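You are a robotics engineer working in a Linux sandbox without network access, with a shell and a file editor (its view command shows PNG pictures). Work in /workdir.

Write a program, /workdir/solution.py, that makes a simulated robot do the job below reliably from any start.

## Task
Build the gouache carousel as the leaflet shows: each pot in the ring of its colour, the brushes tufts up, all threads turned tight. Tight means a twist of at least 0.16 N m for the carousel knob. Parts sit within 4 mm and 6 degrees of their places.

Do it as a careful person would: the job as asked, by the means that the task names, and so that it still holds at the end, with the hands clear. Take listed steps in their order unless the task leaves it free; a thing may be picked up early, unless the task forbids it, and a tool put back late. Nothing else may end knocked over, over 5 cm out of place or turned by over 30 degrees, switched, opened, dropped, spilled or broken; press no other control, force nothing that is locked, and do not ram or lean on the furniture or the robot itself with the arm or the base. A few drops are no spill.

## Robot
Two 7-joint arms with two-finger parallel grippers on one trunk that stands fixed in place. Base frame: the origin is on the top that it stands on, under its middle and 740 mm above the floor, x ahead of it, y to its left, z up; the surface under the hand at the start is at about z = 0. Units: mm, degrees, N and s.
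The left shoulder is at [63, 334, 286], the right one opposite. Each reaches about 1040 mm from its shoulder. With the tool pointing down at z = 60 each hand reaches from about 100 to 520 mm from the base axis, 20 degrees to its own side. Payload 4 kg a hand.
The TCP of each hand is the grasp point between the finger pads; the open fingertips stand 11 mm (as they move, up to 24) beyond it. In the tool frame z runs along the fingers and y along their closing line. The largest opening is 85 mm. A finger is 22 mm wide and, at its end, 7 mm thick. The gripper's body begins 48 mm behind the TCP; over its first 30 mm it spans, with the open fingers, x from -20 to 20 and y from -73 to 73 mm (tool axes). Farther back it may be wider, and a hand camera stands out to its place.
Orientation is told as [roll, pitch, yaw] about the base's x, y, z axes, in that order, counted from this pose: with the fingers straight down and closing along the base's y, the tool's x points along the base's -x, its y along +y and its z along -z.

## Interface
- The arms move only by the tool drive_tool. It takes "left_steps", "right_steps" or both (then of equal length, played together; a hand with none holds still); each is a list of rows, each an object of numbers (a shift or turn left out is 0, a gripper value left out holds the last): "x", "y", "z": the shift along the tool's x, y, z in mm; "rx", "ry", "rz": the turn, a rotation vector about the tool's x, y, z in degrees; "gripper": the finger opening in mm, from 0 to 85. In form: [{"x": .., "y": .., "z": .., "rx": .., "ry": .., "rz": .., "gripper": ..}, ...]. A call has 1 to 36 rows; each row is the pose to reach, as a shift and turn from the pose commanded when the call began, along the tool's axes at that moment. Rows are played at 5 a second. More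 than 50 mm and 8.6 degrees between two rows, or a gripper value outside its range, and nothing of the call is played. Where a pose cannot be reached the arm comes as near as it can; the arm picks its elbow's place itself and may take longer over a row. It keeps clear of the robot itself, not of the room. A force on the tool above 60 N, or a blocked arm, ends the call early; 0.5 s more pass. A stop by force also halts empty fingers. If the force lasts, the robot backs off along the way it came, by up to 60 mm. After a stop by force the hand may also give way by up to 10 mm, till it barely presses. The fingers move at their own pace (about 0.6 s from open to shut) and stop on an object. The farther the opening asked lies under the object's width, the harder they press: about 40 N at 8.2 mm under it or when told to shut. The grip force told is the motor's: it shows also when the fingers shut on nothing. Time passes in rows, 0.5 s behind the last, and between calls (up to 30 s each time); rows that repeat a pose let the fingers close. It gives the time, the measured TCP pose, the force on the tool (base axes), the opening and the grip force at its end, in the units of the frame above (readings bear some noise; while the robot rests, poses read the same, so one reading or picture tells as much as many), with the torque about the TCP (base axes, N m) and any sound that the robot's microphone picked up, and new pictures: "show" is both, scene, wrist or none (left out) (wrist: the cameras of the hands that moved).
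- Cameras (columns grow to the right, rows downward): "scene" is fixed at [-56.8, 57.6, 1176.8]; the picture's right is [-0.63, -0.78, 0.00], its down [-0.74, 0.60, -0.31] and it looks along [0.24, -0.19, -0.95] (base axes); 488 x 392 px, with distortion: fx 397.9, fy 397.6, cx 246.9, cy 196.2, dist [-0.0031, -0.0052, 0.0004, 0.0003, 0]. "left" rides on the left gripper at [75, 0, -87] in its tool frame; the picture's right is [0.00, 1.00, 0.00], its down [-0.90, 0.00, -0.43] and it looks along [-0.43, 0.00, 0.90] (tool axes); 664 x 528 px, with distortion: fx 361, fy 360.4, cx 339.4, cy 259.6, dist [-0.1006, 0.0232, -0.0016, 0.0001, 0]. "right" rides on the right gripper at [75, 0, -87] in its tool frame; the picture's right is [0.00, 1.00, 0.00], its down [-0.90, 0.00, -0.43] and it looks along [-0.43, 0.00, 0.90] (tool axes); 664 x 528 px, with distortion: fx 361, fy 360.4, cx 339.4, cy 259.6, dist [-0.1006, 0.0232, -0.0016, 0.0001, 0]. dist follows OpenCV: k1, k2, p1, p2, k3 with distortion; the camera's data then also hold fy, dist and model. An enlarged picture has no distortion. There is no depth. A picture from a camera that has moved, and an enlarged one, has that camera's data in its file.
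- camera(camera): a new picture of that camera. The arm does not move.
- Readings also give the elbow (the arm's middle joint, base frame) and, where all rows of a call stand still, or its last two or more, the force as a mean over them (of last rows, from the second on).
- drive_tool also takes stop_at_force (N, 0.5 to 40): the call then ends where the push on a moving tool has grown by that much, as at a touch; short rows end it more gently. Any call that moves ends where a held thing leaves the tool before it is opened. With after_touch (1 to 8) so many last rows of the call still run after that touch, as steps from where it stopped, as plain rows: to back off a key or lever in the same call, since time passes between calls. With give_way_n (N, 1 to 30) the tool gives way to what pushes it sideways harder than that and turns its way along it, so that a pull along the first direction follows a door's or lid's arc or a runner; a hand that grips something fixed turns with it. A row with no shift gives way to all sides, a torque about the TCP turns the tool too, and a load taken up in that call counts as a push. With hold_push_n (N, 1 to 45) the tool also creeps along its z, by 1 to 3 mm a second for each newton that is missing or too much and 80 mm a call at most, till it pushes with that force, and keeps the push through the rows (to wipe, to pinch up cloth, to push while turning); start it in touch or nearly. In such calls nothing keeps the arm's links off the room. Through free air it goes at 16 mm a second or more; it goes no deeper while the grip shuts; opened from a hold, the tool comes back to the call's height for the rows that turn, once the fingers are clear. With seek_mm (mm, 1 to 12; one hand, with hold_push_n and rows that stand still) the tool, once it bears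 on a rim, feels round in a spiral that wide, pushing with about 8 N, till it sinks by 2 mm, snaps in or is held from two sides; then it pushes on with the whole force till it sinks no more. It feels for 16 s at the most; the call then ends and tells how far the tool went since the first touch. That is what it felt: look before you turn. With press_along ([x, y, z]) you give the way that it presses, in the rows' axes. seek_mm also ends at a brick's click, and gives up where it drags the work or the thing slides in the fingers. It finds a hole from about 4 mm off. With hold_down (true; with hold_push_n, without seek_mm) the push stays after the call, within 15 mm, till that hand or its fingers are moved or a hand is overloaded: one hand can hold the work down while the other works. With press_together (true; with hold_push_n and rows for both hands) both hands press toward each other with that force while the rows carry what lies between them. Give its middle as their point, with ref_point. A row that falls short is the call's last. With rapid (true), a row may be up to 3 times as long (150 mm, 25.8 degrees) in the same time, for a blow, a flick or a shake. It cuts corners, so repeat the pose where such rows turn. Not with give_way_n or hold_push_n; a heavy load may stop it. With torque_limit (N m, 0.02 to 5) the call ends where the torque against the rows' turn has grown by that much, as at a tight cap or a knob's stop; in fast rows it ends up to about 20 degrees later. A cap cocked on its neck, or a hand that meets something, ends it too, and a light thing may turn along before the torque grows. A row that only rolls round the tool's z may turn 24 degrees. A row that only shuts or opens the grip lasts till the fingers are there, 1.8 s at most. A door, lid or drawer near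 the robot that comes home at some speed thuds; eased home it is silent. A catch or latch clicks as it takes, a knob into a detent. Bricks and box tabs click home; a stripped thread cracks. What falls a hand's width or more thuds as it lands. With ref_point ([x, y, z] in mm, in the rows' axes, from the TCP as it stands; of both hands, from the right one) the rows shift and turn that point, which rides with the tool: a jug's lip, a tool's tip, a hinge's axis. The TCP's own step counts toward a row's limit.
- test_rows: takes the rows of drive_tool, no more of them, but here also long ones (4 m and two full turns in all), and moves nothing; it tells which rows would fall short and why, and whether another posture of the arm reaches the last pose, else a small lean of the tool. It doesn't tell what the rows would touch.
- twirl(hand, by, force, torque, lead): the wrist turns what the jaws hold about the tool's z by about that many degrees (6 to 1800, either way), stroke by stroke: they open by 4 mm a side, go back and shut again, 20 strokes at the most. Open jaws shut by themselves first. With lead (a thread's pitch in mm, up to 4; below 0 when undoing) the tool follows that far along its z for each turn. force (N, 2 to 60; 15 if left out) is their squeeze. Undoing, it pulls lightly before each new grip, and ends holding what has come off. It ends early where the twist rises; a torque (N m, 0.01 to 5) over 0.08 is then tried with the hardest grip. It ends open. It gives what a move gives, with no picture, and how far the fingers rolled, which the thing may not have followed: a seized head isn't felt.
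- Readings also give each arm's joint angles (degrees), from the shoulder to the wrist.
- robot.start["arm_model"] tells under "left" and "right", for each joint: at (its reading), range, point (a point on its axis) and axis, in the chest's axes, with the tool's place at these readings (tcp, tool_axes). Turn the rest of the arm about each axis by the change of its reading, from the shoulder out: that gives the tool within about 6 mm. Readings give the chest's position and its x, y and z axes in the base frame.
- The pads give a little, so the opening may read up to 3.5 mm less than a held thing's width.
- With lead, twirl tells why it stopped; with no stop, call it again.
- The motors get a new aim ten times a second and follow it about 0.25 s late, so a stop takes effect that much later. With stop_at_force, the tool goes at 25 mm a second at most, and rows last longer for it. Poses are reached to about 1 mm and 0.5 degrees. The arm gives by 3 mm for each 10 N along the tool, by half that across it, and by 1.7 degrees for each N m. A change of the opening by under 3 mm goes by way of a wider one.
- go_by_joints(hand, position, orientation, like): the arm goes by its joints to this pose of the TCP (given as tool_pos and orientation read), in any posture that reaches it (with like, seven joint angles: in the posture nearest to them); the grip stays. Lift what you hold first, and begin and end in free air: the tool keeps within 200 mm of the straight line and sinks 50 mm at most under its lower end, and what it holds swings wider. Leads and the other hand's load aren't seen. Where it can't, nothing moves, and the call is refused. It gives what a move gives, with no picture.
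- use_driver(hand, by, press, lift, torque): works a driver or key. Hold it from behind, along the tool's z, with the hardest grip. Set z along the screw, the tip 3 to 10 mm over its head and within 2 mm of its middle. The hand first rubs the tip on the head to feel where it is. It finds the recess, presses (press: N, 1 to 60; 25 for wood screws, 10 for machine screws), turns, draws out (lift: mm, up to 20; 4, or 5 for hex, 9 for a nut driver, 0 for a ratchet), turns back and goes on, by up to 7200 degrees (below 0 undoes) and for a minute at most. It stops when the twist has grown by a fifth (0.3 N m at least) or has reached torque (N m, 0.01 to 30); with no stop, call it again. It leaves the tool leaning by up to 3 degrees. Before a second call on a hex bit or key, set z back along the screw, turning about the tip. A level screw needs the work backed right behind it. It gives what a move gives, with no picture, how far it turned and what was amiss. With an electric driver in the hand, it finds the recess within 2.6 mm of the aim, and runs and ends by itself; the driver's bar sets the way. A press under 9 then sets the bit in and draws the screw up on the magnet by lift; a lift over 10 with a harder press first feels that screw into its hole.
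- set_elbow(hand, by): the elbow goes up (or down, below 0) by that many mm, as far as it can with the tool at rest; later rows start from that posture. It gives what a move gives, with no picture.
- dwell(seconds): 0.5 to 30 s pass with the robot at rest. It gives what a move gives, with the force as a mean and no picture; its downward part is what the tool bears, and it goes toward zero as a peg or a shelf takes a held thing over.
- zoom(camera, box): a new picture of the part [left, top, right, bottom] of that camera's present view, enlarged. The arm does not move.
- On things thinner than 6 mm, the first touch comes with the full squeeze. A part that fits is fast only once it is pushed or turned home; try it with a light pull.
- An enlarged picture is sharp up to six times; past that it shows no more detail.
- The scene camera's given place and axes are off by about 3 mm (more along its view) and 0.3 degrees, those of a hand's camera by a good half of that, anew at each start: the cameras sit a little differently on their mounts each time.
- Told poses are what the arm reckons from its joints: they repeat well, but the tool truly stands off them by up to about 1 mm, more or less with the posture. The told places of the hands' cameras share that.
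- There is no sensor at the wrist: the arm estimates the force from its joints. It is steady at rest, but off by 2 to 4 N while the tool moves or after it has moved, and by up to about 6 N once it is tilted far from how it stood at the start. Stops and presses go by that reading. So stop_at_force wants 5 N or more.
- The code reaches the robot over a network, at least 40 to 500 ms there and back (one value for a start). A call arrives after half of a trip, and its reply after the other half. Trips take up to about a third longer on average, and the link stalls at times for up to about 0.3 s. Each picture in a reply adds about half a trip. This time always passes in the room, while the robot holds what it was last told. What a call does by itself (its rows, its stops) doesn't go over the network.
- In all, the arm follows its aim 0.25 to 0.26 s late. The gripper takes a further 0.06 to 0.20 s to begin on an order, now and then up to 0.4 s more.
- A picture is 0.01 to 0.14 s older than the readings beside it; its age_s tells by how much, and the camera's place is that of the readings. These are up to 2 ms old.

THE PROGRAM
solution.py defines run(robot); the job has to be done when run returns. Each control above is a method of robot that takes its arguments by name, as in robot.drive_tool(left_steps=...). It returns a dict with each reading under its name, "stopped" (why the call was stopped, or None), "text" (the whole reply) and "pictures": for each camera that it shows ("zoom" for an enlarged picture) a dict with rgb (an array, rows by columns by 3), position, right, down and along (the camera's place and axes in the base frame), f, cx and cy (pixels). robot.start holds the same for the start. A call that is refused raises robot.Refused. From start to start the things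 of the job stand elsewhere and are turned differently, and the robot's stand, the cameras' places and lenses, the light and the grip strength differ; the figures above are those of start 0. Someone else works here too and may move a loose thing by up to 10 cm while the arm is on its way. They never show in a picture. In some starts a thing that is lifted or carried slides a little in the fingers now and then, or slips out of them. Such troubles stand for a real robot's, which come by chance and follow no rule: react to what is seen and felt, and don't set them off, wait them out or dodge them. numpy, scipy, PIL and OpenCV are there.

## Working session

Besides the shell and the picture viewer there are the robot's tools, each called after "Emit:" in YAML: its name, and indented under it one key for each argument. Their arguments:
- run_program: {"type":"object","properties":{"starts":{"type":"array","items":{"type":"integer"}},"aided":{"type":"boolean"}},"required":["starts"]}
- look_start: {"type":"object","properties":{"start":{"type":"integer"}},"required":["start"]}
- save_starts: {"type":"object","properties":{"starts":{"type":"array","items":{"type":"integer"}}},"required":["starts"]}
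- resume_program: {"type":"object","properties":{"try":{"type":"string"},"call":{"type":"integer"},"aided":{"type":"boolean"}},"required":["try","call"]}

Start 0 reads:
t: 0.0
left_tool_pos: [537.2, -86.3, 295.9]
left_orientation: [0.0, 0.0, 0.2]
left_force: [0.0, 0.0, 0.0]
left_ft_torque: [0.0, 0.0, 0.0]
left_grip_width: 85.2
left_grip_force: 0.1
left_joint angles: [37.0, 50.9, -16.0, 30.5, 12.6, 99.4, 134.6]
left_elbow: [323.1, 137.9, 552.1]
right_tool_pos: [353.5, -505.4, 348.5]
right_orientation: [0.0, 0.0, 0.0]
right_force: [0.0, 0.0, 0.0]
right_ft_torque: [0.0, 0.0, 0.0]
right_grip_width: 85.2
right_grip_force: 0.0
right_joint angles: [-6.9, 3.8, 26.4, 95.2, -1.7, 81.3, -146.6]
right_elbow: [90.0, -339.8, 704.9]
chest position: [-0.1, 0.1, 285.7]
chest axes: [[1.0, 0.0004, 0.0], [-0.0004, 1.0, 0.0], [0.0, 0.0, 1.0]]
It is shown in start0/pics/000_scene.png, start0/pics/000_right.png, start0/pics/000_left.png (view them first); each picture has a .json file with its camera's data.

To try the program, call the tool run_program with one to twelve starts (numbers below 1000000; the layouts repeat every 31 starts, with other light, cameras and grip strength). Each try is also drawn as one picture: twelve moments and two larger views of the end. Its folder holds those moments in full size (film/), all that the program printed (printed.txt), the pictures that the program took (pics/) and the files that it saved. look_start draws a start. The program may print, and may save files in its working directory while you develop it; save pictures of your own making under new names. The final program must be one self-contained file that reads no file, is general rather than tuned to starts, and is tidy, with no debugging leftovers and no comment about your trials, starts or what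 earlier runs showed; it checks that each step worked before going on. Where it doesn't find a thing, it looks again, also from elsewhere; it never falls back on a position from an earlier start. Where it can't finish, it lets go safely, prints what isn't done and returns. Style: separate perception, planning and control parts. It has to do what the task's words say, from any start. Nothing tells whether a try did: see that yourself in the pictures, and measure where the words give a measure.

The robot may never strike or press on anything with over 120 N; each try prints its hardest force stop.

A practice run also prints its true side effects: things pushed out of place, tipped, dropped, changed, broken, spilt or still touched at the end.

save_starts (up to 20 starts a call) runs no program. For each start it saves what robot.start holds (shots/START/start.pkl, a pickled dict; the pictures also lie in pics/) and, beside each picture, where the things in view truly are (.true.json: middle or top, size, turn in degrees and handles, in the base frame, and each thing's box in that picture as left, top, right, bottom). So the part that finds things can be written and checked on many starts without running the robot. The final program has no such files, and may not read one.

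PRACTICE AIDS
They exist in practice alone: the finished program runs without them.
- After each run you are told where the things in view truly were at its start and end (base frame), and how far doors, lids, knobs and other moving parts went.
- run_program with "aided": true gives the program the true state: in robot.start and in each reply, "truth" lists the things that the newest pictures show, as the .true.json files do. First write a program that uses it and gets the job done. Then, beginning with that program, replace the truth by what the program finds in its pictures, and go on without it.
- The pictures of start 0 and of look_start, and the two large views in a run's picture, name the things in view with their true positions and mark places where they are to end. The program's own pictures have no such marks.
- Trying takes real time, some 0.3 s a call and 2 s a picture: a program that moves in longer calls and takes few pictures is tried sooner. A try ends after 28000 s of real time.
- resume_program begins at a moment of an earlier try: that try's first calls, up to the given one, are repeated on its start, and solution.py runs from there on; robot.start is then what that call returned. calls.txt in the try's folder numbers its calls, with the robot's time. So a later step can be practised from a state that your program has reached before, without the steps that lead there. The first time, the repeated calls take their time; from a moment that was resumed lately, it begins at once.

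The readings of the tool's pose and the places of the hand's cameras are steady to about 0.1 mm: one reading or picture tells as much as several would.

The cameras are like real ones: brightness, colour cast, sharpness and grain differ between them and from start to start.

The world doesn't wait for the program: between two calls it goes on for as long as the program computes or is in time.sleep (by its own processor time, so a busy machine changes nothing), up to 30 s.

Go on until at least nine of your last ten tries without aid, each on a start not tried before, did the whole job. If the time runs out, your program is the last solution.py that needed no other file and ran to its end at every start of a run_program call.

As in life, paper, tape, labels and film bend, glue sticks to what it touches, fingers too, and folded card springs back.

```bash
cd /workdir; ls -laR . | head -50; cat start0/pics/*.json; nproc; free -g; python3 -V; pip list 2>/dev/null | head -60
```

```text
.:
total 16
drwxr-xr-x  4 agent agent 4096 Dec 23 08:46 .
drwxr-xr-x 22 root  root  4096 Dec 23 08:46 ..
drwxr-xr-x  2 agent agent 4096 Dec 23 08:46 pics
drwxr-xr-x  3 agent agent 4096 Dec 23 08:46 start0

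./pics:
total 8
drwxr-xr-x 2 agent agent 4096 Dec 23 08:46 .
drwxr-xr-x 4 agent agent 4096 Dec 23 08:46 ..

./start0:
total 12
drwxr-xr-x 3 agent agent 4096 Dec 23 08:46 .
drwxr-xr-x 4 agent agent 4096 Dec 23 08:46 ..
drwxr-xr-x 2 agent agent 4096 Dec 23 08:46 pics

./start0/pics:
total 1316
drwxr-xr-x 2 agent agent   4096 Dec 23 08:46 .
drwxr-xr-x 3 agent agent   4096 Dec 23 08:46 ..
-rw-r--r-- 1 agent agent    271 Jan  1  1970 000_left.json
-rw-r--r-- 1 agent agent 517452 Jan  1  1970 000_left.png
-rw-r--r-- 1 agent agent    269 Jan  1  1970 000_right.json
-rw-r--r-- 1 agent agent 504454 Jan  1  1970 000_right.png
-rw-r--r-- 1 agent agent    275 Jan  1  1970 000_scene.json
-rw-r--r-- 1 agent agent 298925 Jan  1  1970 000_scene.png
{"position": [462.4, -86.9, 382.7], "right": [-0.0034, 1.0, 0.0005], "down": [0.9021, 0.0028, 0.4315], "along": [0.4315, 0.0019, -0.9021], "f": 361.0, "cx": 339.4, "cy": 259.6, "fy": 360.4, "dist": [-0.1006, 0.0232, -0.0016, 0.0001, 0], "model": "radial", "age_s": 0.075}{"position": [279.4, -504.4, 435.6], "right": [-0.0006, 1.0, 0.0005], "down": [0.9024, 0.0003, 0.431], "along": [0.431, 0.0008, -0.9024], "f": 361.0, "cx": 339.4, "cy": 259.6, "fy": 360.4, "dist": [-0.1006, 0.0232, -0.0016, 0.0001, 0], "model": "radial", "age_s": 0.09}{"position": [-56.8, 57.6, 1176.8], "right": [-0.6253, -0.7804, 0.0], "down": [-0.7426, 0.5951, -0.3073], "along": [0.2398, -0.1922, -0.9516], "f": 397.9, "cx": 246.9, "cy": 196.2, "fy": 397.6, "dist": [-0.0031, -0.0052, 0.0004, 0.0003, 0], "model": "radial", "age_s": 0.105}2
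               total        used        free      shared  buff/cache   available
Mem:               3           0           3           0           0           3
Swap:              0           0           0
Python 3.13.15
```

View /workdir/start0/pics/000_scene.png

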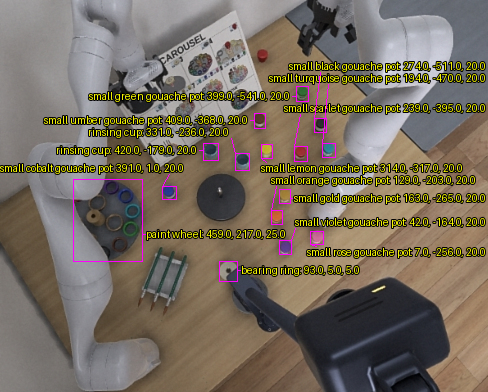

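View /workdir/start0/pics/000_right.png

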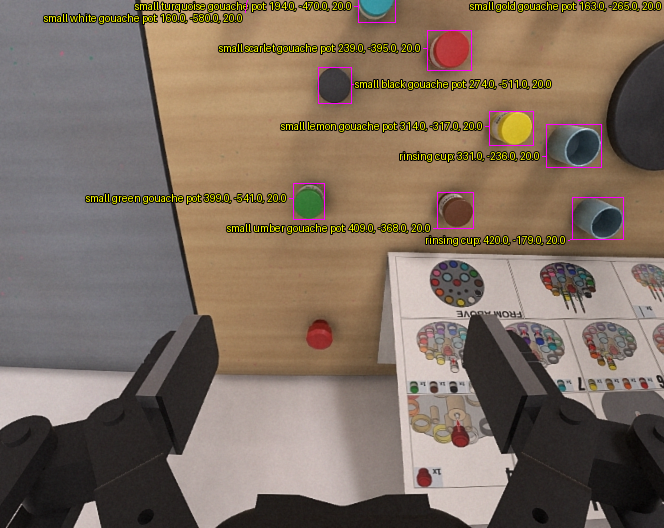

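View /workdir/start0/pics/000_left.png

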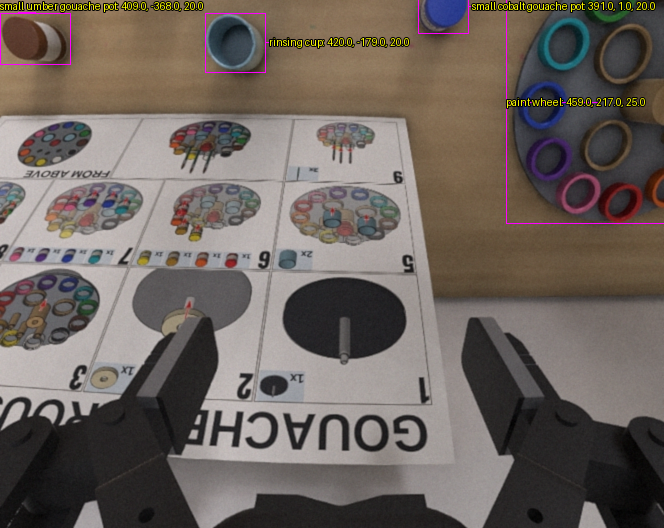

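Emit:
save_starts:
  starts: [0,1,2,3,4,5,6,7,8,9,10,11,12,13,14,15]

```text
shots/0: start.pkl, pics/000_scene.true.json, pics/000_right.true.json, pics/000_left.true.json
shots/1: start.pkl, pics/000_scene.true.json, pics/000_right.true.json, pics/000_left.true.json
shots/2: start.pkl, pics/000_scene.true.json, pics/000_right.true.json, pics/000_left.true.json
shots/3: start.pkl, pics/000_scene.true.json, pics/000_right.true.json, pics/000_left.true.json
shots/4: start.pkl, pics/000_scene.true.json, pics/000_right.true.json, pics/000_left.true.json
shots/5: start.pkl, pics/000_scene.true.json, pics/000_right.true.json, pics/000_left.true.json
shots/6: start.pkl, pics/000_scene.true.json, pics/000_right.true.json, pics/000_left.true.json
shots/7: start.pkl, pics/000_scene.true.json, pics/000_right.true.json, pics/000_left.true.json
shots/8: start.pkl, pics/000_scene.true.json, pics/000_right.true.json, pics/000_left.true.json
shots/9: start.pkl, pics/000_scene.true.json, pics/000_right.true.json, pics/000_left.true.json
shots/10: start.pkl, pics/000_scene.true.json, pics/000_right.true.json, pics/000_left.true.json
shots/11: start.pkl, pics/000_scene.true.json, pics/000_right.true.json, pics/000_left.true.json
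shots/12: start.pkl, pics/000_scene.true.json, pics/000_right.true.json, pics/000_left.true.json
shots/13: start.pkl, pics/000_scene.true.json, pics/000_right.true.json, pics/000_left.true.json
shots/14: start.pkl, pics/000_scene.true.json, pics/000_right.true.json, pics/000_left.true.json
shots/15: start.pkl, pics/000_scene.true.json, pics/000_right.true.json, pics/000_left.true.json
```

Emit:
look_start:
  start: 1

```text
t: 0.0
left_tool_pos: [539.9, -61.7, 291.0]
left_orientation: [0.0, 0.0, 0.0]
left_force: [0.0, 0.0, 0.0]
left_ft_torque: [0.0, 0.0, 0.0]
left_grip_width: 85.3
left_grip_force: 0.0
left_joint angles: [34.4, 47.6, -15.5, 38.2, 11.4, 95.1, 136.1]
left_elbow: [319.1, 160.1, 571.0]
right_tool_pos: [410.5, -457.7, 291.4]
right_orientation: [0.0, 0.1, 0.0]
right_force: [0.0, 0.0, 0.0]
right_ft_torque: [0.0, 0.0, 0.0]
right_grip_width: 85.3
right_grip_force: 0.1
right_joint angles: [13.4, 11.5, 41.2, 99.2, -7.9, 72.4, -150.4]
right_elbow: [147.0, -316.0, 696.9]
chest position: [-0.1, -0.0, 285.9]
chest axes: [[1.0, 0.0004, 0.0], [-0.0004, 1.0, 0.0], [0.0, 0.0, 1.0]]
pictures: runs/002_start1/pics/000_scene.png, runs/002_start1/pics/000_right.png, runs/002_start1/pics/000_left.png
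```

```bash
cd /workdir; ls -R shots/0 runs; for c in scene right left; do echo $c; cat shots/0/pics/000_$c.true.json; echo; done; python3 -c "
import pickle
d=pickle.load(open('shots/0/start.pkl','rb'))
for k,v in d.items():
    if k=='pictures':
        for c,p in v.items(): print(c,{kk:(vv if kk!='rgb' else vv.shape) for kk,vv in p.items()})
    else: print(k,':',v)
"; python3 -c "import cv2,scipy,numpy,PIL;print(cv2.__version__,scipy.__version__,numpy.__version__,PIL.__version__)"; python3 -c "import matplotlib" ; python3 -c "import sklearn"; python3 -c "import torch"
```

```text
runs:
002_start1

runs/002_start1:
pics

runs/002_start1/pics:
000_left.json
000_left.png
000_right.json
000_right.png
000_scene.json
000_scene.png

shots/0:
pics
start.pkl

shots/0/pics:
000_left.json
000_left.png
000_left.true.json
000_right.json
000_right.png
000_right.true.json
000_scene.json
000_scene.png
000_scene.true.json
scene
{"time_s": 0.0, "things": [{"name": "bearing ring", "centre": [93.0, 5.0, 5.0], "size": [54.0, 51.0, 10.0], "yaw": -90.0, "tilt": 0, "foot_top_z": [0.0, 10.0], "box": [219, 261, 237, 281]}, {"name": "paint wheel", "centre": [459.0, 217.0, 25.0], "size": [260.0, 260.0, 50.0], "yaw": 5.0, "tilt": 0, "foot_top_z": [0.0, 50.0], "box": [73, 179, 142, 261]}, {"name": "small lemon gouache pot", "centre": [314.0, -317.0, 20.0], "size": [34.0, 34.0, 40.0], "yaw": -61.0, "tilt": 0, "foot_top_z": [0.0, 40.0], "box": [261, 144, 272, 158]}, {"name": "small gold gouache pot", "centre": [163.0, -265.0, 20.0], "size": [34.0, 34.0, 40.0], "yaw": -169.0, "tilt": 0, "foot_top_z": [0.0, 40.0], "box": [279, 189, 290, 203]}, {"name": "small orange gouache pot", "centre": [129.0, -203.0, 20.0], "size": [34.0, 34.0, 40.0], "yaw": 66.0, "tilt": 0, "foot_top_z": [0.0, 40.0], "box": [271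, 210, 282, 224]}, {"name": "small scarlet gouache pot", "centre": [239.0, -395.0, 20.0], "size": [34.0, 34.0, 40.0], "yaw": 113.0, "tilt": 0, "foot_top_z": [0.0, 40.0], "box": [294, 146, 307, 161]}, {"name": "small rose gouache pot", "centre": [7.0, -256.0, 20.0], "size": [34.0, 34.0, 40.0], "yaw": 31.0, "tilt": 0, "foot_top_z": [0.0, 40.0], "box": [310, 231, 323, 244]}, {"name": "small violet gouache pot", "centre": [42.0, -164.0, 20.0], "size": [34.0, 34.0, 40.0], "yaw": -94.0, "tilt": 0, "foot_top_z": [0.0, 40.0], "box": [279, 240, 291, 254]}, {"name": "small cobalt gouache pot", "centre": [391.0, 1.0, 20.0], "size": [34.0, 34.0, 40.0], "yaw": 38.0, "tilt": 0, "foot_top_z": [0.0, 40.0], "box": [162, 186, 176, 199]}, {"name": "small turquoise gouache pot", "centre": [194.0, -470.0, 20.0], "size": [34.0, 34.0, 40.0], "yaw": -122.0, "tilt": 0, "foot_top_z": [0.0, 40.0], "box": [322, 143, 335, 157]}, {"name": "small green gouache pot", "centre": [399.0, -541.0, 20.0], "size": [34.0, 34.0, 40.0], "yaw": -122.0, "tilt": 0, "foot_top_z": [0.0, 40.0], "box": [296, 86, 308, 101]}, {"name": "small umber gouache pot", "centre": [409.0, -368.0, 20.0], "size": [34.0, 34.0, 40.0], "yaw": -44.0, "tilt": 0, "foot_top_z": [0.0, 40.0], "box": [254, 113, 265, 128]}, {"name": "small black gouache pot", "centre": [274.0, -511.0, 20.0], "size": [34.0, 34.0, 40.0], "yaw": -1.0, "tilt": 0, "foot_top_z": [0.0, 40.0], "box": [314, 118, 326, 132]}, {"name": "small white gouache pot", "centre": [160.0, -580.0, 20.0], "size": [34.0, 34.0, 40.0], "yaw": 141.0, "tilt": 0, "foot_top_z": [0.0, 40.0]}, {"name": "rinsing cup", "centre": [420.0, -179.0, 20.0], "size": [42.0, 42.0, 40.0], "yaw": 161.0, "tilt": 0, "foot_top_z": [0.0, 40.0], "box": [203, 143, 218, 160]}, {"name": "rinsing cup", "centre":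 [331.0, -236.0, 20.0], "size": [42.0, 42.0, 40.0], "yaw": 112.0, "tilt": 0, "foot_top_z": [0.0, 40.0], "box": [235, 153, 249, 170]}]}
right
{"time_s": 0.0, "things": [{"name": "bearing ring", "centre": [93.0, 5.0, 5.0], "size": [54.0, 51.0, 10.0], "yaw": -90.0, "tilt": 0, "foot_top_z": [0.0, 10.0]}, {"name": "paint wheel", "centre": [459.0, 217.0, 25.0], "size": [260.0, 260.0, 50.0], "yaw": 5.0, "tilt": 0, "foot_top_z": [0.0, 50.0]}, {"name": "small lemon gouache pot", "centre": [314.0, -317.0, 20.0], "size": [34.0, 34.0, 40.0], "yaw": -61.0, "tilt": 0, "foot_top_z": [0.0, 40.0], "box": [489, 111, 533, 145]}, {"name": "small gold gouache pot", "centre": [163.0, -265.0, 20.0], "size": [34.0, 34.0, 40.0], "yaw": -169.0, "tilt": 0, "foot_top_z": [0.0, 40.0], "box": [558, -20, 603, -4]}, {"name": "small orange gouache pot", "centre": [129.0, -203.0, 20.0], "size": [34.0, 34.0, 40.0], "yaw": 66.0, "tilt": 0, "foot_top_z": [0.0, 40.0]}, {"name": "small scarlet gouache pot", "centre": [239.0, -395.0, 20.0], "size": [34.0, 34.0, 40.0], "yaw": 113.0, "tilt": 0, "foot_top_z": [0.0, 40.0], "box": [427, 30, 471, 70]}, {"name": "small rose gouache pot", "centre": [7.0, -256.0, 20.0], "size": [34.0, 34.0, 40.0], "yaw": 31.0, "tilt": 0, "foot_top_z": [0.0, 40.0]}, {"name": "small violet gouache pot", "centre": [42.0, -164.0, 20.0], "size": [34.0, 34.0, 40.0], "yaw": -94.0, "tilt": 0, "foot_top_z": [0.0, 40.0]}, {"name": "small cobalt gouache pot", "centre": [391.0, 1.0, 20.0], "size": [34.0, 34.0, 40.0], "yaw": 38.0, "tilt": 0, "foot_top_z": [0.0, 40.0]}, {"name": "small turquoise gouache pot", "centre": [194.0, -470.0, 20.0], "size": [34.0, 34.0, 40.0], "yaw": -122.0, "tilt": 0, "foot_top_z": [0.0, 40.0], "box": [358, -26, 395, 22]}, {"name": "small green gouache pot", "centre": [399.0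, -541.0, 20.0], "size": [34.0, 34.0, 40.0], "yaw": -122.0, "tilt": 0, "foot_top_z": [0.0, 40.0], "box": [293, 183, 324, 219]}, {"name": "small umber gouache pot", "centre": [409.0, -368.0, 20.0], "size": [34.0, 34.0, 40.0], "yaw": -44.0, "tilt": 0, "foot_top_z": [0.0, 40.0], "box": [437, 192, 473, 228]}, {"name": "small black gouache pot", "centre": [274.0, -511.0, 20.0], "size": [34.0, 34.0, 40.0], "yaw": -1.0, "tilt": 0, "foot_top_z": [0.0, 40.0], "box": [318, 67, 351, 103]}, {"name": "small white gouache pot", "centre": [160.0, -580.0, 20.0], "size": [34.0, 34.0, 40.0], "yaw": 141.0, "tilt": 0, "foot_top_z": [0.0, 40.0], "box": [249, -27, 280, -15]}, {"name": "rinsing cup", "centre": [420.0, -179.0, 20.0], "size": [42.0, 42.0, 40.0], "yaw": 161.0, "tilt": 0, "foot_top_z": [0.0, 40.0], "box": [572, 197, 623, 239]}, {"name": "rinsing cup", "centre": [331.0, -236.0, 20.0], "size": [42.0, 42.0, 40.0], "yaw": 112.0, "tilt": 0, "foot_top_z": [0.0, 40.0], "box": [546, 124, 601, 167]}]}
left
{"time_s": 0.0, "things": [{"name": "bearing ring", "centre": [93.0, 5.0, 5.0], "size": [54.0, 51.0, 10.0], "yaw": -90.0, "tilt": 0, "foot_top_z": [0.0, 10.0]}, {"name": "paint wheel", "centre": [459.0, 217.0, 25.0], "size": [260.0, 260.0, 50.0], "yaw": 5.0, "tilt": 0, "foot_top_z": [0.0, 50.0], "box": [506, -23, 693, 223]}, {"name": "small lemon gouache pot", "centre": [314.0, -317.0, 20.0], "size": [34.0, 34.0, 40.0], "yaw": -61.0, "tilt": 0, "foot_top_z": [0.0, 40.0]}, {"name": "small gold gouache pot", "centre": [163.0, -265.0, 20.0], "size": [34.0, 34.0, 40.0], "yaw": -169.0, "tilt": 0, "foot_top_z": [0.0, 40.0]}, {"name": "small orange gouache pot", "centre": [129.0, -203.0, 20.0], "size": [34.0, 34.0, 40.0], "yaw": 66.0, "tilt": 0, "foot_top_z": [0.0, 40.0]}, {"name": "small scarlet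 gouache pot", "centre": [239.0, -395.0, 20.0], "size": [34.0, 34.0, 40.0], "yaw": 113.0, "tilt": 0, "foot_top_z": [0.0, 40.0]}, {"name": "small rose gouache pot", "centre": [7.0, -256.0, 20.0], "size": [34.0, 34.0, 40.0], "yaw": 31.0, "tilt": 0, "foot_top_z": [0.0, 40.0]}, {"name": "small violet gouache pot", "centre": [42.0, -164.0, 20.0], "size": [34.0, 34.0, 40.0], "yaw": -94.0, "tilt": 0, "foot_top_z": [0.0, 40.0]}, {"name": "small cobalt gouache pot", "centre": [391.0, 1.0, 20.0], "size": [34.0, 34.0, 40.0], "yaw": 38.0, "tilt": 0, "foot_top_z": [0.0, 40.0], "box": [418, -20, 468, 33]}, {"name": "small turquoise gouache pot", "centre": [194.0, -470.0, 20.0], "size": [34.0, 34.0, 40.0], "yaw": -122.0, "tilt": 0, "foot_top_z": [0.0, 40.0]}, {"name": "small green gouache pot", "centre": [399.0, -541.0, 20.0], "size": [34.0, 34.0, 40.0], "yaw": -122.0, "tilt": 0, "foot_top_z": [0.0, 40.0]}, {"name": "small umber gouache pot", "centre": [409.0, -368.0, 20.0], "size": [34.0, 34.0, 40.0], "yaw": -44.0, "tilt": 0, "foot_top_z": [0.0, 40.0], "box": [0, 13, 70, 64]}, {"name": "small black gouache pot", "centre": [274.0, -511.0, 20.0], "size": [34.0, 34.0, 40.0], "yaw": -1.0, "tilt": 0, "foot_top_z": [0.0, 40.0]}, {"name": "small white gouache pot", "centre": [160.0, -580.0, 20.0], "size": [34.0, 34.0, 40.0], "yaw": 141.0, "tilt": 0, "foot_top_z": [0.0, 40.0]}, {"name": "rinsing cup", "centre": [420.0, -179.0, 20.0], "size": [42.0, 42.0, 40.0], "yaw": 161.0, "tilt": 0, "foot_top_z": [0.0, 40.0], "box": [205, 13, 265, 72]}, {"name": "rinsing cup", "centre": [331.0, -236.0, 20.0], "size": [42.0, 42.0, 40.0], "yaw": 112.0, "tilt": 0, "foot_top_z": [0.0, 40.0]}]}
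stopped : None
text : t: 0.0
left_tool_pos: [537.2, -86.3, 295.9]
left_orientation: [0.0, 0.0, 0.2]
left_force: [0.0, 0.0, 0.0]
left_ft_torque: [0.0, 0.0, 0.0]
left_grip_width: 85.2
left_grip_force: 0.1
left_joint angles: [37.0, 50.9, -16.0, 30.5, 12.6, 99.4, 134.6]
left_elbow: [323.1, 137.9, 552.1]
right_tool_pos: [353.5, -505.4, 348.5]
right_orientation: [0.0, 0.0, 0.0]
right_force: [0.0, 0.0, 0.0]
right_ft_torque: [0.0, 0.0, 0.0]
right_grip_width: 85.2
right_grip_force: 0.0
right_joint angles: [-6.9, 3.8, 26.4, 95.2, -1.7, 81.3, -146.6]
right_elbow: [90.0, -339.8, 704.9]
chest position: [-0.1, 0.1, 285.7]
chest axes: [[1.0, 0.0004, 0.0], [-0.0004, 1.0, 0.0], [0.0, 0.0, 1.0]]
t : 0.0
left_tool_pos : [537.2, -86.3, 295.9]
left_orientation : [0.0, 0.0, 0.2]
left_force : [0.0, 0.0, 0.0]
left_ft_torque : [0.0, 0.0, 0.0]
left_grip_width : 85.2
left_grip_force : 0.1
left_joint angles : [37.0, 50.9, -16.0, 30.5, 12.6, 99.4, 134.6]
left_elbow : [323.1, 137.9, 552.1]
right_tool_pos : [353.5, -505.4, 348.5]
right_orientation : [0.0, 0.0, 0.0]
right_force : [0.0, 0.0, 0.0]
right_ft_torque : [0.0, 0.0, 0.0]
right_grip_width : 85.2
right_grip_force : 0.0
right_joint angles : [-6.9, 3.8, 26.4, 95.2, -1.7, 81.3, -146.6]
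right_elbow : [90.0, -339.8, 704.9]
chest position : [-0.1, 0.1, 285.7]
chest axes : [[1.0, 0.0004, 0.0], [-0.0004, 1.0, 0.0], [0.0, 0.0, 1.0]]
scene {'position': array([ -56.8,   57.6, 1176.8]), 'right': array([-0.6253, -0.7804,  0.    ]), 'down': array([-0.7426,  0.5951, -0.3073]), 'along': array([ 0.2398, -0.1922, -0.9516]), 'f': 397.9, 'cx': 246.9, 'cy': 196.2, 'fy': 397.6, 'dist': array([-0.0031, -0.0052,  0.0004,  0.0003,  0.    ]), 'model': 'radial', 'age_s': 0.105, 'rgb': (392, 488, 3)}
right {'position': array([ 279.4, -504.4,  435.6]), 'right': array([-6.e-04,  1.e+00,  5.e-04]), 'down': array([9.024e-01, 3.000e-04, 4.310e-01]), 'along': array([ 4.310e-01,  8.000e-04, -9.024e-01]), 'f': 361.0, 'cx': 339.4, 'cy': 259.6, 'fy': 360.4, 'dist': array([-1.006e-01,  2.320e-02, -1.600e-03,  1.000e-04,  0.000e+00]), 'model': 'radial', 'age_s': 0.09, 'rgb': (528, 664, 3)}
left {'position': array([462.4, -86.9, 382.7]), 'right': array([-3.4e-03,  1.0e+00,  5.0e-04]), 'down': array([0.9021, 0.0028, 0.4315]), 'along': array([ 0.4315,  0.0019, -0.9021]), 'f': 361.0, 'cx': 339.4, 'cy': 259.6, 'fy': 360.4, 'dist': array([-1.006e-01,  2.320e-02, -1.600e-03,  1.000e-04,  0.000e+00]), 'model': 'radial', 'age_s': 0.075, 'rgb': (528, 664, 3)}
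arm_model : {'left': {'at': [37.05, 50.94, -16.03, 30.53, 12.57, 99.37, 134.63], 'range': [[-175.0, 175.0], [-126.0, 126.0], [-175.0, 175.0], [2.0, 145.0], [-175.0, 175.0], [-117.0, 117.0], [-175.0, 175.0]], 'point': [[60.0, 330.0, -128.3], [63.2, 334.3, 0.0], [197.5, 241.0, 132.6], [323.3, 138.3, 266.5], [463.5, -11.9, 302.0], [537.0, -86.2, 319.3], [537.0, -86.4, 151.9]], 'axis': [[0.0, 0.0, -1.0], [0.6025, 0.7981, 0.0], [0.6198, -0.4678, 0.6301], [0.7179, 0.6623, -0.2144], [0.6949, -0.7003, 0.1636], [0.7098, 0.7044, 0.0003], [0.0008, -0.0004, -1.0]], 'slides': [False, False, False, False, False, False, False], 'tcp': [537.1, -86.4, 9.8], 'tool_axes': [[-1.0, -0.0026, -0.0008], [-0.0026, 1.0, -0.0004], [0.0008, -0.0004, -1.0]]}, 'right': {'at': [-6.87, 3.83, 26.38, 95.23, -1.72, 81.32, -146.57], 'range': [[-175.0, 175.0], [-126.0, 126.0], [-175.0, 175.0], [2.0, 145.0], [-175.0, 175.0], [-117.0, 117.0], [-175.0, 175.0]], 'point': [[60.0, -330.0, -128.3], [59.4, -335.3, 0.0], [72.6, -343.3, 209.9], [90.0, -339.7, 419.7], [265.4, -448.0, 388.1], [352.9, -505.6, 372.1], [353.0, -505.4, 204.7]], 'axis': [[0.0, 0.0, 1.0], [0.1196, 0.9928, 0.0], [-0.0664, 0.008, -0.9978], [0.5473, 0.8364, -0.0297], [-0.8248, 0.545, 0.1506], [0.5513, 0.8343, 0.0], [-0.0003, 0.0002, 1.0]], 'slides': [False, False, False, False, False, False, False], 'tcp': [353.1, -505.5, 62.6], 'tool_axes': [[-1.0, 0.0005, -0.0003], [0.0005, 1.0, -0.0002], [0.0003, -0.0002, -1.0]]}}
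4.12.0 1.16.1 2.3.5 12.3.0Traceback (most recent call last):
  File "<string>", line 1, in <module>
    import matplotlib
ModuleNotFoundError: No module named 'matplotlib'
Traceback (most recent call last):
  File "<string>", line 1, in <module>
    import sklearn
ModuleNotFoundError: No module named 'sklearn'
Traceback (most recent call last):
  File "<string>", line 1, in <module>
    import torch
ModuleNotFoundError: No module named 'torch'
```

View /workdir/runs/002_start1/pics/000_scene.png

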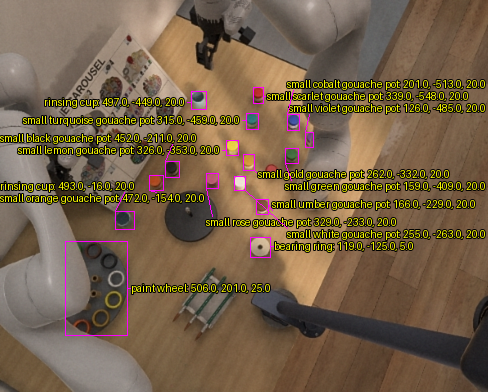

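Emit:
save_starts:
  starts: [16,17,18,19,20,21,22,23,24,25,26,27,28,29,30]

```text
shots/16: start.pkl, pics/000_scene.true.json, pics/000_right.true.json, pics/000_left.true.json
shots/17: start.pkl, pics/000_scene.true.json, pics/000_right.true.json, pics/000_left.true.json
shots/18: start.pkl, pics/000_scene.true.json, pics/000_right.true.json, pics/000_left.true.json
shots/19: start.pkl, pics/000_scene.true.json, pics/000_right.true.json, pics/000_left.true.json
shots/20: start.pkl, pics/000_scene.true.json, pics/000_right.true.json, pics/000_left.true.json
shots/21: start.pkl, pics/000_scene.true.json, pics/000_right.true.json, pics/000_left.true.json
shots/22: start.pkl, pics/000_scene.true.json, pics/000_right.true.json, pics/000_left.true.json
shots/23: start.pkl, pics/000_scene.true.json, pics/000_right.true.json, pics/000_left.true.json
shots/24: start.pkl, pics/000_scene.true.json, pics/000_right.true.json, pics/000_left.true.json
shots/25: start.pkl, pics/000_scene.true.json, pics/000_right.true.json, pics/000_left.true.json
shots/26: start.pkl, pics/000_scene.true.json, pics/000_right.true.json, pics/000_left.true.json
shots/27: start.pkl, pics/000_scene.true.json, pics/000_right.true.json, pics/000_left.true.json
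shots/28: start.pkl, pics/000_scene.true.json, pics/000_right.true.json, pics/000_left.true.json
shots/29: start.pkl, pics/000_scene.true.json, pics/000_right.true.json, pics/000_left.true.json
shots/30: start.pkl, pics/000_scene.true.json, pics/000_right.true.json, pics/000_left.true.json
```

```bash
cd /workdir; mkdir -p dev view; cat > dev/sheet.py <<'E'
import pickle,numpy as np,cv2,json
from PIL import Image
for k in range(3):
    ims=[]
    for s in range(k*12,min(31,k*12+12)):
        d=pickle.load(open(f'shots/{s}/start.pkl','rb'))
        im=d['pictures']['scene']['rgb'].copy()
        im=cv2.resize(im,(488,392))
        cv2.putText(im,str(s),(5,20),0,0.7,(255,255,0),2)
        ims.append(im)
    while len(ims)%4: ims.append(ims[0]*0)
    Image.fromarray(np.vstack([np.hstack(ims[i:i+4]) for i in range(0,len(ims),4)])).save(f'view/sheet{k}.png')
for s in range(31):
    d=pickle.load(open(f'shots/{s}/start.pkl','rb'))
    t=json.load(open(f'shots/{s}/pics/000_scene.true.json'))['things']
    p=d['pictures']['scene']
    print(s,len(t),d['left_tool_pos'],d['right_tool_pos'],p['position'],p['f'],p['rgb'].shape,d['pictures']['left']['f'],d['pictures']['left']['rgb'].shape,d['chest position'], [(x['name'],x['centre'],x['size']) for x in t if 'pot' not in x['name'] and 'cup' not in x['name']])
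E
python3 dev/sheet.py
```

```text
0 16 [537.2, -86.3, 295.9] [353.5, -505.4, 348.5] [ -56.8   57.6 1176.8] 397.9 (392, 488, 3) 361.0 (528, 664, 3) [-0.1, 0.1, 285.7] [('bearing ring', [93.0, 5.0, 5.0], [54.0, 51.0, 10.0]), ('paint wheel', [459.0, 217.0, 25.0], [260.0, 260.0, 50.0])]
1 16 [539.9, -61.7, 291.0] [410.5, -457.7, 291.4] [  54.4   74.  1105.6] 397.4 (392, 488, 3) 361.0 (528, 664, 3) [-0.1, -0.0, 285.9] [('bearing ring', [119.0, -125.0, 5.0], [54.0, 51.0, 10.0]), ('paint wheel', [506.0, 201.0, 25.0], [260.0, 260.0, 50.0])]
2 16 [425.7, 174.3, 314.8] [459.2, -290.5, 332.1] [  21.2 -146.6 1143.6] 396.0 (392, 488, 3) 361.0 (528, 664, 3) [-0.0, 0.1, 285.8] [('bearing ring', [51.0, 194.0, 5.0], [54.0, 51.0, 10.0]), ('paint wheel', [527.0, 303.0, 25.0], [260.0, 260.0, 50.0])]
3 16 [371.9, -57.6, 337.2] [402.3, -480.6, 308.5] [   6.8  -47.5 1157.8] 391.2 (392, 488, 3) 361.0 (528, 664, 3) [0.1, -0.0, 285.9] [('bearing ring', [184.0, -38.0, 5.0], [54.0, 51.0, 10.0]), ('paint wheel', [480.0, 136.0, 25.0], [260.0, 260.0, 50.0]), ('gouache brush', [71.0, 143.0, 16.0], [9.0, 9.0, 178.0]), ('gouache brush', [108.0, 151.0, 16.0], [9.0, 9.0, 178.0])]
4 16 [386.3, 480.3, 306.1] [375.3, 30.1, 267.3] [ -445.2 -1531.7  1409.3] 528.6 (392, 488, 3) 361.0 (528, 664, 3) [-0.0, 0.2, 285.7] [('bearing ring', [194.0, 252.0, 5.0], [54.0, 51.0, 10.0]), ('paint wheel', [535.0, 564.0, 25.0], [260.0, 260.0, 50.0])]
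5 16 [495.1, 222.5, 248.9] [423.4, -180.2, 327.5] [ -76.4  193.7 1071.8] 427.3 (392, 488, 3) 361.0 (528, 664, 3) [-0.1, 0.0, 285.8] [('bearing ring', [150.0, 121.0, 5.0], [54.0, 51.0, 10.0]), ('paint wheel', [465.0, 333.0, 25.0], [260.0, 260.0, 50.0]), ('gouache brush', [178.0, 376.0, 16.0], [9.0, 9.0, 178.0])]
6 16 [512.8, 360.6, 281.5] [373.9, -41.3, 330.9] [ -626.1 -1913.4   597. ] 528.6 (392, 488, 3) 361.0 (528, 664, 3) [-0.0, -0.1, 285.8] [('bearing ring', [140.0, 114.0, 5.0], [54.0, 51.0, 10.0]), ('paint wheel', [518.0, 443.0, 25.0], [260.0, 260.0, 50.0]), ('gouache brush', [185.0, 360.0, 16.0], [9.0, 9.0, 178.0]), ('gouache brush', [222.0, 366.0, 16.0], [9.0, 9.0, 178.0])]
7 16 [440.4, 470.1, 273.4] [376.0, -7.2, 254.8] [-132.5  333.7 1466.6] 528.6 (392, 488, 3) 361.0 (528, 664, 3) [0.1, -0.1, 285.9] [('bearing ring', [149.0, 244.0, 5.0], [54.0, 51.0, 10.0]), ('paint wheel', [514.0, 427.0, 25.0], [260.0, 260.0, 50.0])]
8 16 [543.6, -6.1, 314.4] [453.1, -555.4, 291.0] [  86.9    8.4 1117.8] 401.6 (392, 488, 3) 361.0 (528, 664, 3) [0.1, 0.1, 285.8] [('bearing ring', [178.0, -167.0, 5.0], [54.0, 51.0, 10.0]), ('paint wheel', [479.0, 217.0, 25.0], [260.0, 260.0, 50.0])]
9 16 [416.2, 195.3, 301.7] [525.5, -269.4, 267.5] [  90.3 -109.7 1131.9] 378.7 (392, 488, 3) 361.0 (528, 664, 3) [0.1, 0.2, 285.8] [('bearing ring', [64.0, 177.0, 5.0], [54.0, 51.0, 10.0]), ('paint wheel', [522.0, 268.0, 25.0], [260.0, 260.0, 50.0])]
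10 16 [430.2, 162.2, 332.9] [434.8, -150.9, 271.2] [  -4.9 -109.1 1124.8] 414.2 (392, 488, 3) 361.0 (528, 664, 3) [0.1, 0.0, 285.8] [('bearing ring', [118.0, 114.0, 5.0], [54.0, 51.0, 10.0]), ('paint wheel', [519.0, 301.0, 25.0], [260.0, 260.0, 50.0]), ('gouache brush', [180.0, 312.0, 16.0], [9.0, 9.0, 178.0])]
11 16 [542.7, -27.3, 283.2] [444.5, -479.1, 255.3] [-181.9   52.6 1507.4] 509.2 (392, 488, 3) 361.0 (528, 664, 3) [-0.0, -0.1, 285.7] [('bearing ring', [125.0, 23.0, 5.0], [54.0, 51.0, 10.0]), ('paint wheel', [517.0, 266.0, 25.0], [260.0, 260.0, 50.0])]
12 16 [440.3, 132.6, 250.6] [422.1, -181.4, 316.9] [-123.5  -55.6 1082.4] 463.5 (392, 488, 3) 361.0 (528, 664, 3) [-0.1, -0.0, 285.7] [('bearing ring', [192.0, 143.0, 5.0], [54.0, 51.0, 10.0]), ('paint wheel', [451.0, 264.0, 25.0], [260.0, 260.0, 50.0])]
13 16 [542.7, -27.6, 287.9] [428.1, -487.9, 326.5] [  79.2  -25.6 1128. ] 373.4 (392, 488, 3) 361.0 (528, 664, 3) [0.0, -0.2, 285.8] [('bearing ring', [242.0, 70.0, 5.0], [54.0, 51.0, 10.0]), ('paint wheel', [510.0, 202.0, 25.0], [260.0, 260.0, 50.0])]
14 16 [436.3, 324.4, 261.5] [451.6, -88.4, 268.8] [-117.5  159.5 1168.7] 321.3 (392, 488, 3) 361.0 (528, 664, 3) [0.1, 0.2, 285.6] [('bearing ring', [27.0, 233.0, 5.0], [54.0, 51.0, 10.0]), ('paint wheel', [525.0, 451.0, 25.0], [260.0, 260.0, 50.0])]
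15 16 [399.5, 227.4, 281.5] [445.8, -111.8, 253.5] [ -697.3 -1372.   1515.4] 528.6 (392, 488, 3) 361.0 (528, 664, 3) [0.1, -0.1, 285.9] [('bearing ring', [409.0, 222.0, 5.0], [54.0, 51.0, 10.0]), ('paint wheel', [520.0, 471.0, 25.0], [260.0, 260.0, 50.0]), ('gouache brush', [169.0, 365.0, 16.0], [9.0, 9.0, 178.0])]
16 16 [504.2, 379.1, 320.7] [448.3, -100.8, 309.3] [-147.5  -80.5 1124.9] 435.2 (392, 488, 3) 361.0 (528, 664, 3) [0.1, 0.1, 285.9] [('bearing ring', [174.0, 186.0, 5.0], [54.0, 51.0, 10.0]), ('paint wheel', [470.0, 487.0, 25.0], [260.0, 260.0, 50.0])]
17 16 [482.9, 431.2, 339.0] [376.1, 22.1, 292.4] [-202.2 -990.1  912.6] 528.6 (392, 488, 3) 361.0 (528, 664, 3) [-0.1, 0.0, 286.0] [('bearing ring', [57.0, 190.0, 5.0], [54.0, 51.0, 10.0]), ('paint wheel', [503.0, 437.0, 25.0], [260.0, 260.0, 50.0]), ('gouache brush', [200.0, 361.0, 16.0], [9.0, 9.0, 178.0])]
18 16 [493.7, 386.5, 338.0] [375.9, -4.4, 307.3] [ -315.5 -1159.3   397.6] 523.8 (392, 488, 3) 361.0 (528, 664, 3) [-0.2, 0.1, 285.8] [('bearing ring', [94.0, 141.0, 5.0], [54.0, 51.0, 10.0]), ('paint wheel', [501.0, 410.0, 25.0], [260.0, 260.0, 50.0]), ('gouache brush', [176.0, 272.0, 16.0], [9.0, 9.0, 178.0])]
19 16 [402.7, 221.4, 292.7] [450.6, -92.6, 288.2] [  13.4  -73.  1114.7] 468.6 (392, 488, 3) 361.0 (528, 664, 3) [0.2, 0.1, 285.9] [('bearing ring', [214.0, 229.0, 5.0], [54.0, 51.0, 10.0]), ('paint wheel', [515.0, 412.0, 25.0], [260.0, 260.0, 50.0])]
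20 16 [374.5, -34.1, 327.1] [413.4, -608.8, 328.1] [  25.9  -58.8 1154.4] 379.4 (392, 488, 3) 361.0 (528, 664, 3) [-0.1, -0.1, 285.8] [('bearing ring', [192.0, -22.0, 5.0], [54.0, 51.0, 10.0]), ('paint wheel', [505.0, 164.0, 25.0], [260.0, 260.0, 50.0]), ('gouache brush', [137.0, 146.0, 16.0], [9.0, 9.0, 178.0]), ('gouache brush', [173.0, 157.0, 16.0], [9.0, 9.0, 178.0]), ('gouache brush', [209.0, 168.0, 16.0], [9.0, 9.0, 178.0])]
21 16 [481.8, 250.7, 297.8] [497.7, -218.5, 301.6] [ -32.3   15.5 1174.3] 314.1 (392, 488, 3) 361.0 (528, 664, 3) [0.1, 0.2, 285.8] [('bearing ring', [27.0, 178.0, 5.0], [54.0, 51.0, 10.0]), ('paint wheel', [522.0, 396.0, 25.0], [260.0, 260.0, 50.0])]
22 16 [416.0, 195.8, 281.6] [402.8, -221.2, 281.5] [ -81.1   47.7 1138. ] 412.8 (392, 488, 3) 361.0 (528, 664, 3) [-0.2, 0.0, 286.0] [('bearing ring', [132.0, 83.0, 5.0], [54.0, 51.0, 10.0]), ('paint wheel', [533.0, 333.0, 25.0], [260.0, 260.0, 50.0])]
23 16 [456.1, 59.7, 252.8] [418.6, -441.7, 346.0] [  -5.7  187.9 1133.1] 309.7 (392, 488, 3) 361.0 (528, 664, 3) [0.2, -0.1, 285.8] [('bearing ring', [62.0, 212.0, 5.0], [54.0, 51.0, 10.0]), ('paint wheel', [506.0, 304.0, 25.0], [260.0, 260.0, 50.0])]
24 16 [542.3, 34.1, 318.0] [459.9, -491.7, 337.2] [  61.3  -11.1 1101.6] 448.5 (392, 488, 3) 361.0 (528, 664, 3) [0.1, 0.1, 285.7] [('bearing ring', [237.0, 42.0, 5.0], [54.0, 51.0, 10.0]), ('paint wheel', [518.0, 167.0, 25.0], [260.0, 260.0, 50.0])]
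25 16 [536.3, 86.5, 302.3] [471.0, -270.8, 342.5] [ -89.6 -189.8 1459.5] 528.6 (392, 488, 3) 361.0 (528, 664, 3) [-0.1, 0.1, 285.9] [('bearing ring', [195.0, 56.0, 5.0], [54.0, 51.0, 10.0]), ('paint wheel', [530.0, 358.0, 25.0], [260.0, 260.0, 50.0])]
26 16 [442.4, 529.3, 295.0] [370.4, 65.8, 332.6] [  49.4  225.4 1170.2] 391.4 (392, 488, 3) 361.0 (528, 664, 3) [-0.1, -0.1, 285.7] [('bearing ring', [168.0, 321.0, 5.0], [54.0, 51.0, 10.0]), ('paint wheel', [486.0, 557.0, 25.0], [260.0, 260.0, 50.0])]
27 16 [477.7, 258.8, 287.5] [491.6, -231.5, 246.3] [  57.4  141.2 1174.6] 355.2 (392, 488, 3) 361.0 (528, 664, 3) [0.1, -0.2, 285.6] [('bearing ring', [109.0, 203.0, 5.0], [54.0, 51.0, 10.0]), ('paint wheel', [506.0, 461.0, 25.0], [260.0, 260.0, 50.0])]
28 16 [556.3, 445.4, 256.9] [375.0, -27.3, 313.6] [  33.6 -592.4  955.2] 418.9 (392, 488, 3) 361.0 (528, 664, 3) [-0.1, 0.1, 285.6] [('bearing ring', [47.0, 189.0, 5.0], [54.0, 51.0, 10.0]), ('paint wheel', [496.0, 395.0, 25.0], [260.0, 260.0, 50.0]), ('gouache brush', [205.0, 426.0, 16.0], [9.0, 9.0, 178.0]), ('gouache brush', [242.0, 428.0, 16.0], [9.0, 9.0, 178.0])]
29 16 [435.9, 449.3, 289.3] [456.3, -55.7, 273.2] [  13.7  -66.4 1170.5] 442.7 (392, 488, 3) 361.0 (528, 664, 3) [-0.0, 0.1, 285.9] [('bearing ring', [460.0, 162.0, 5.0], [54.0, 51.0, 10.0]), ('paint wheel', [489.0, 547.0, 25.0], [260.0, 260.0, 50.0])]
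30 16 [445.7, 112.5, 245.0] [466.6, -280.3, 296.3] [  90.7 -253.  1058.9] 361.1 (392, 488, 3) 361.0 (528, 664, 3) [0.1, 0.0, 285.8] [('bearing ring', [127.0, 41.0, 5.0], [54.0, 51.0, 10.0]), ('paint wheel', [467.0, 415.0, 25.0], [260.0, 260.0, 50.0])]
```

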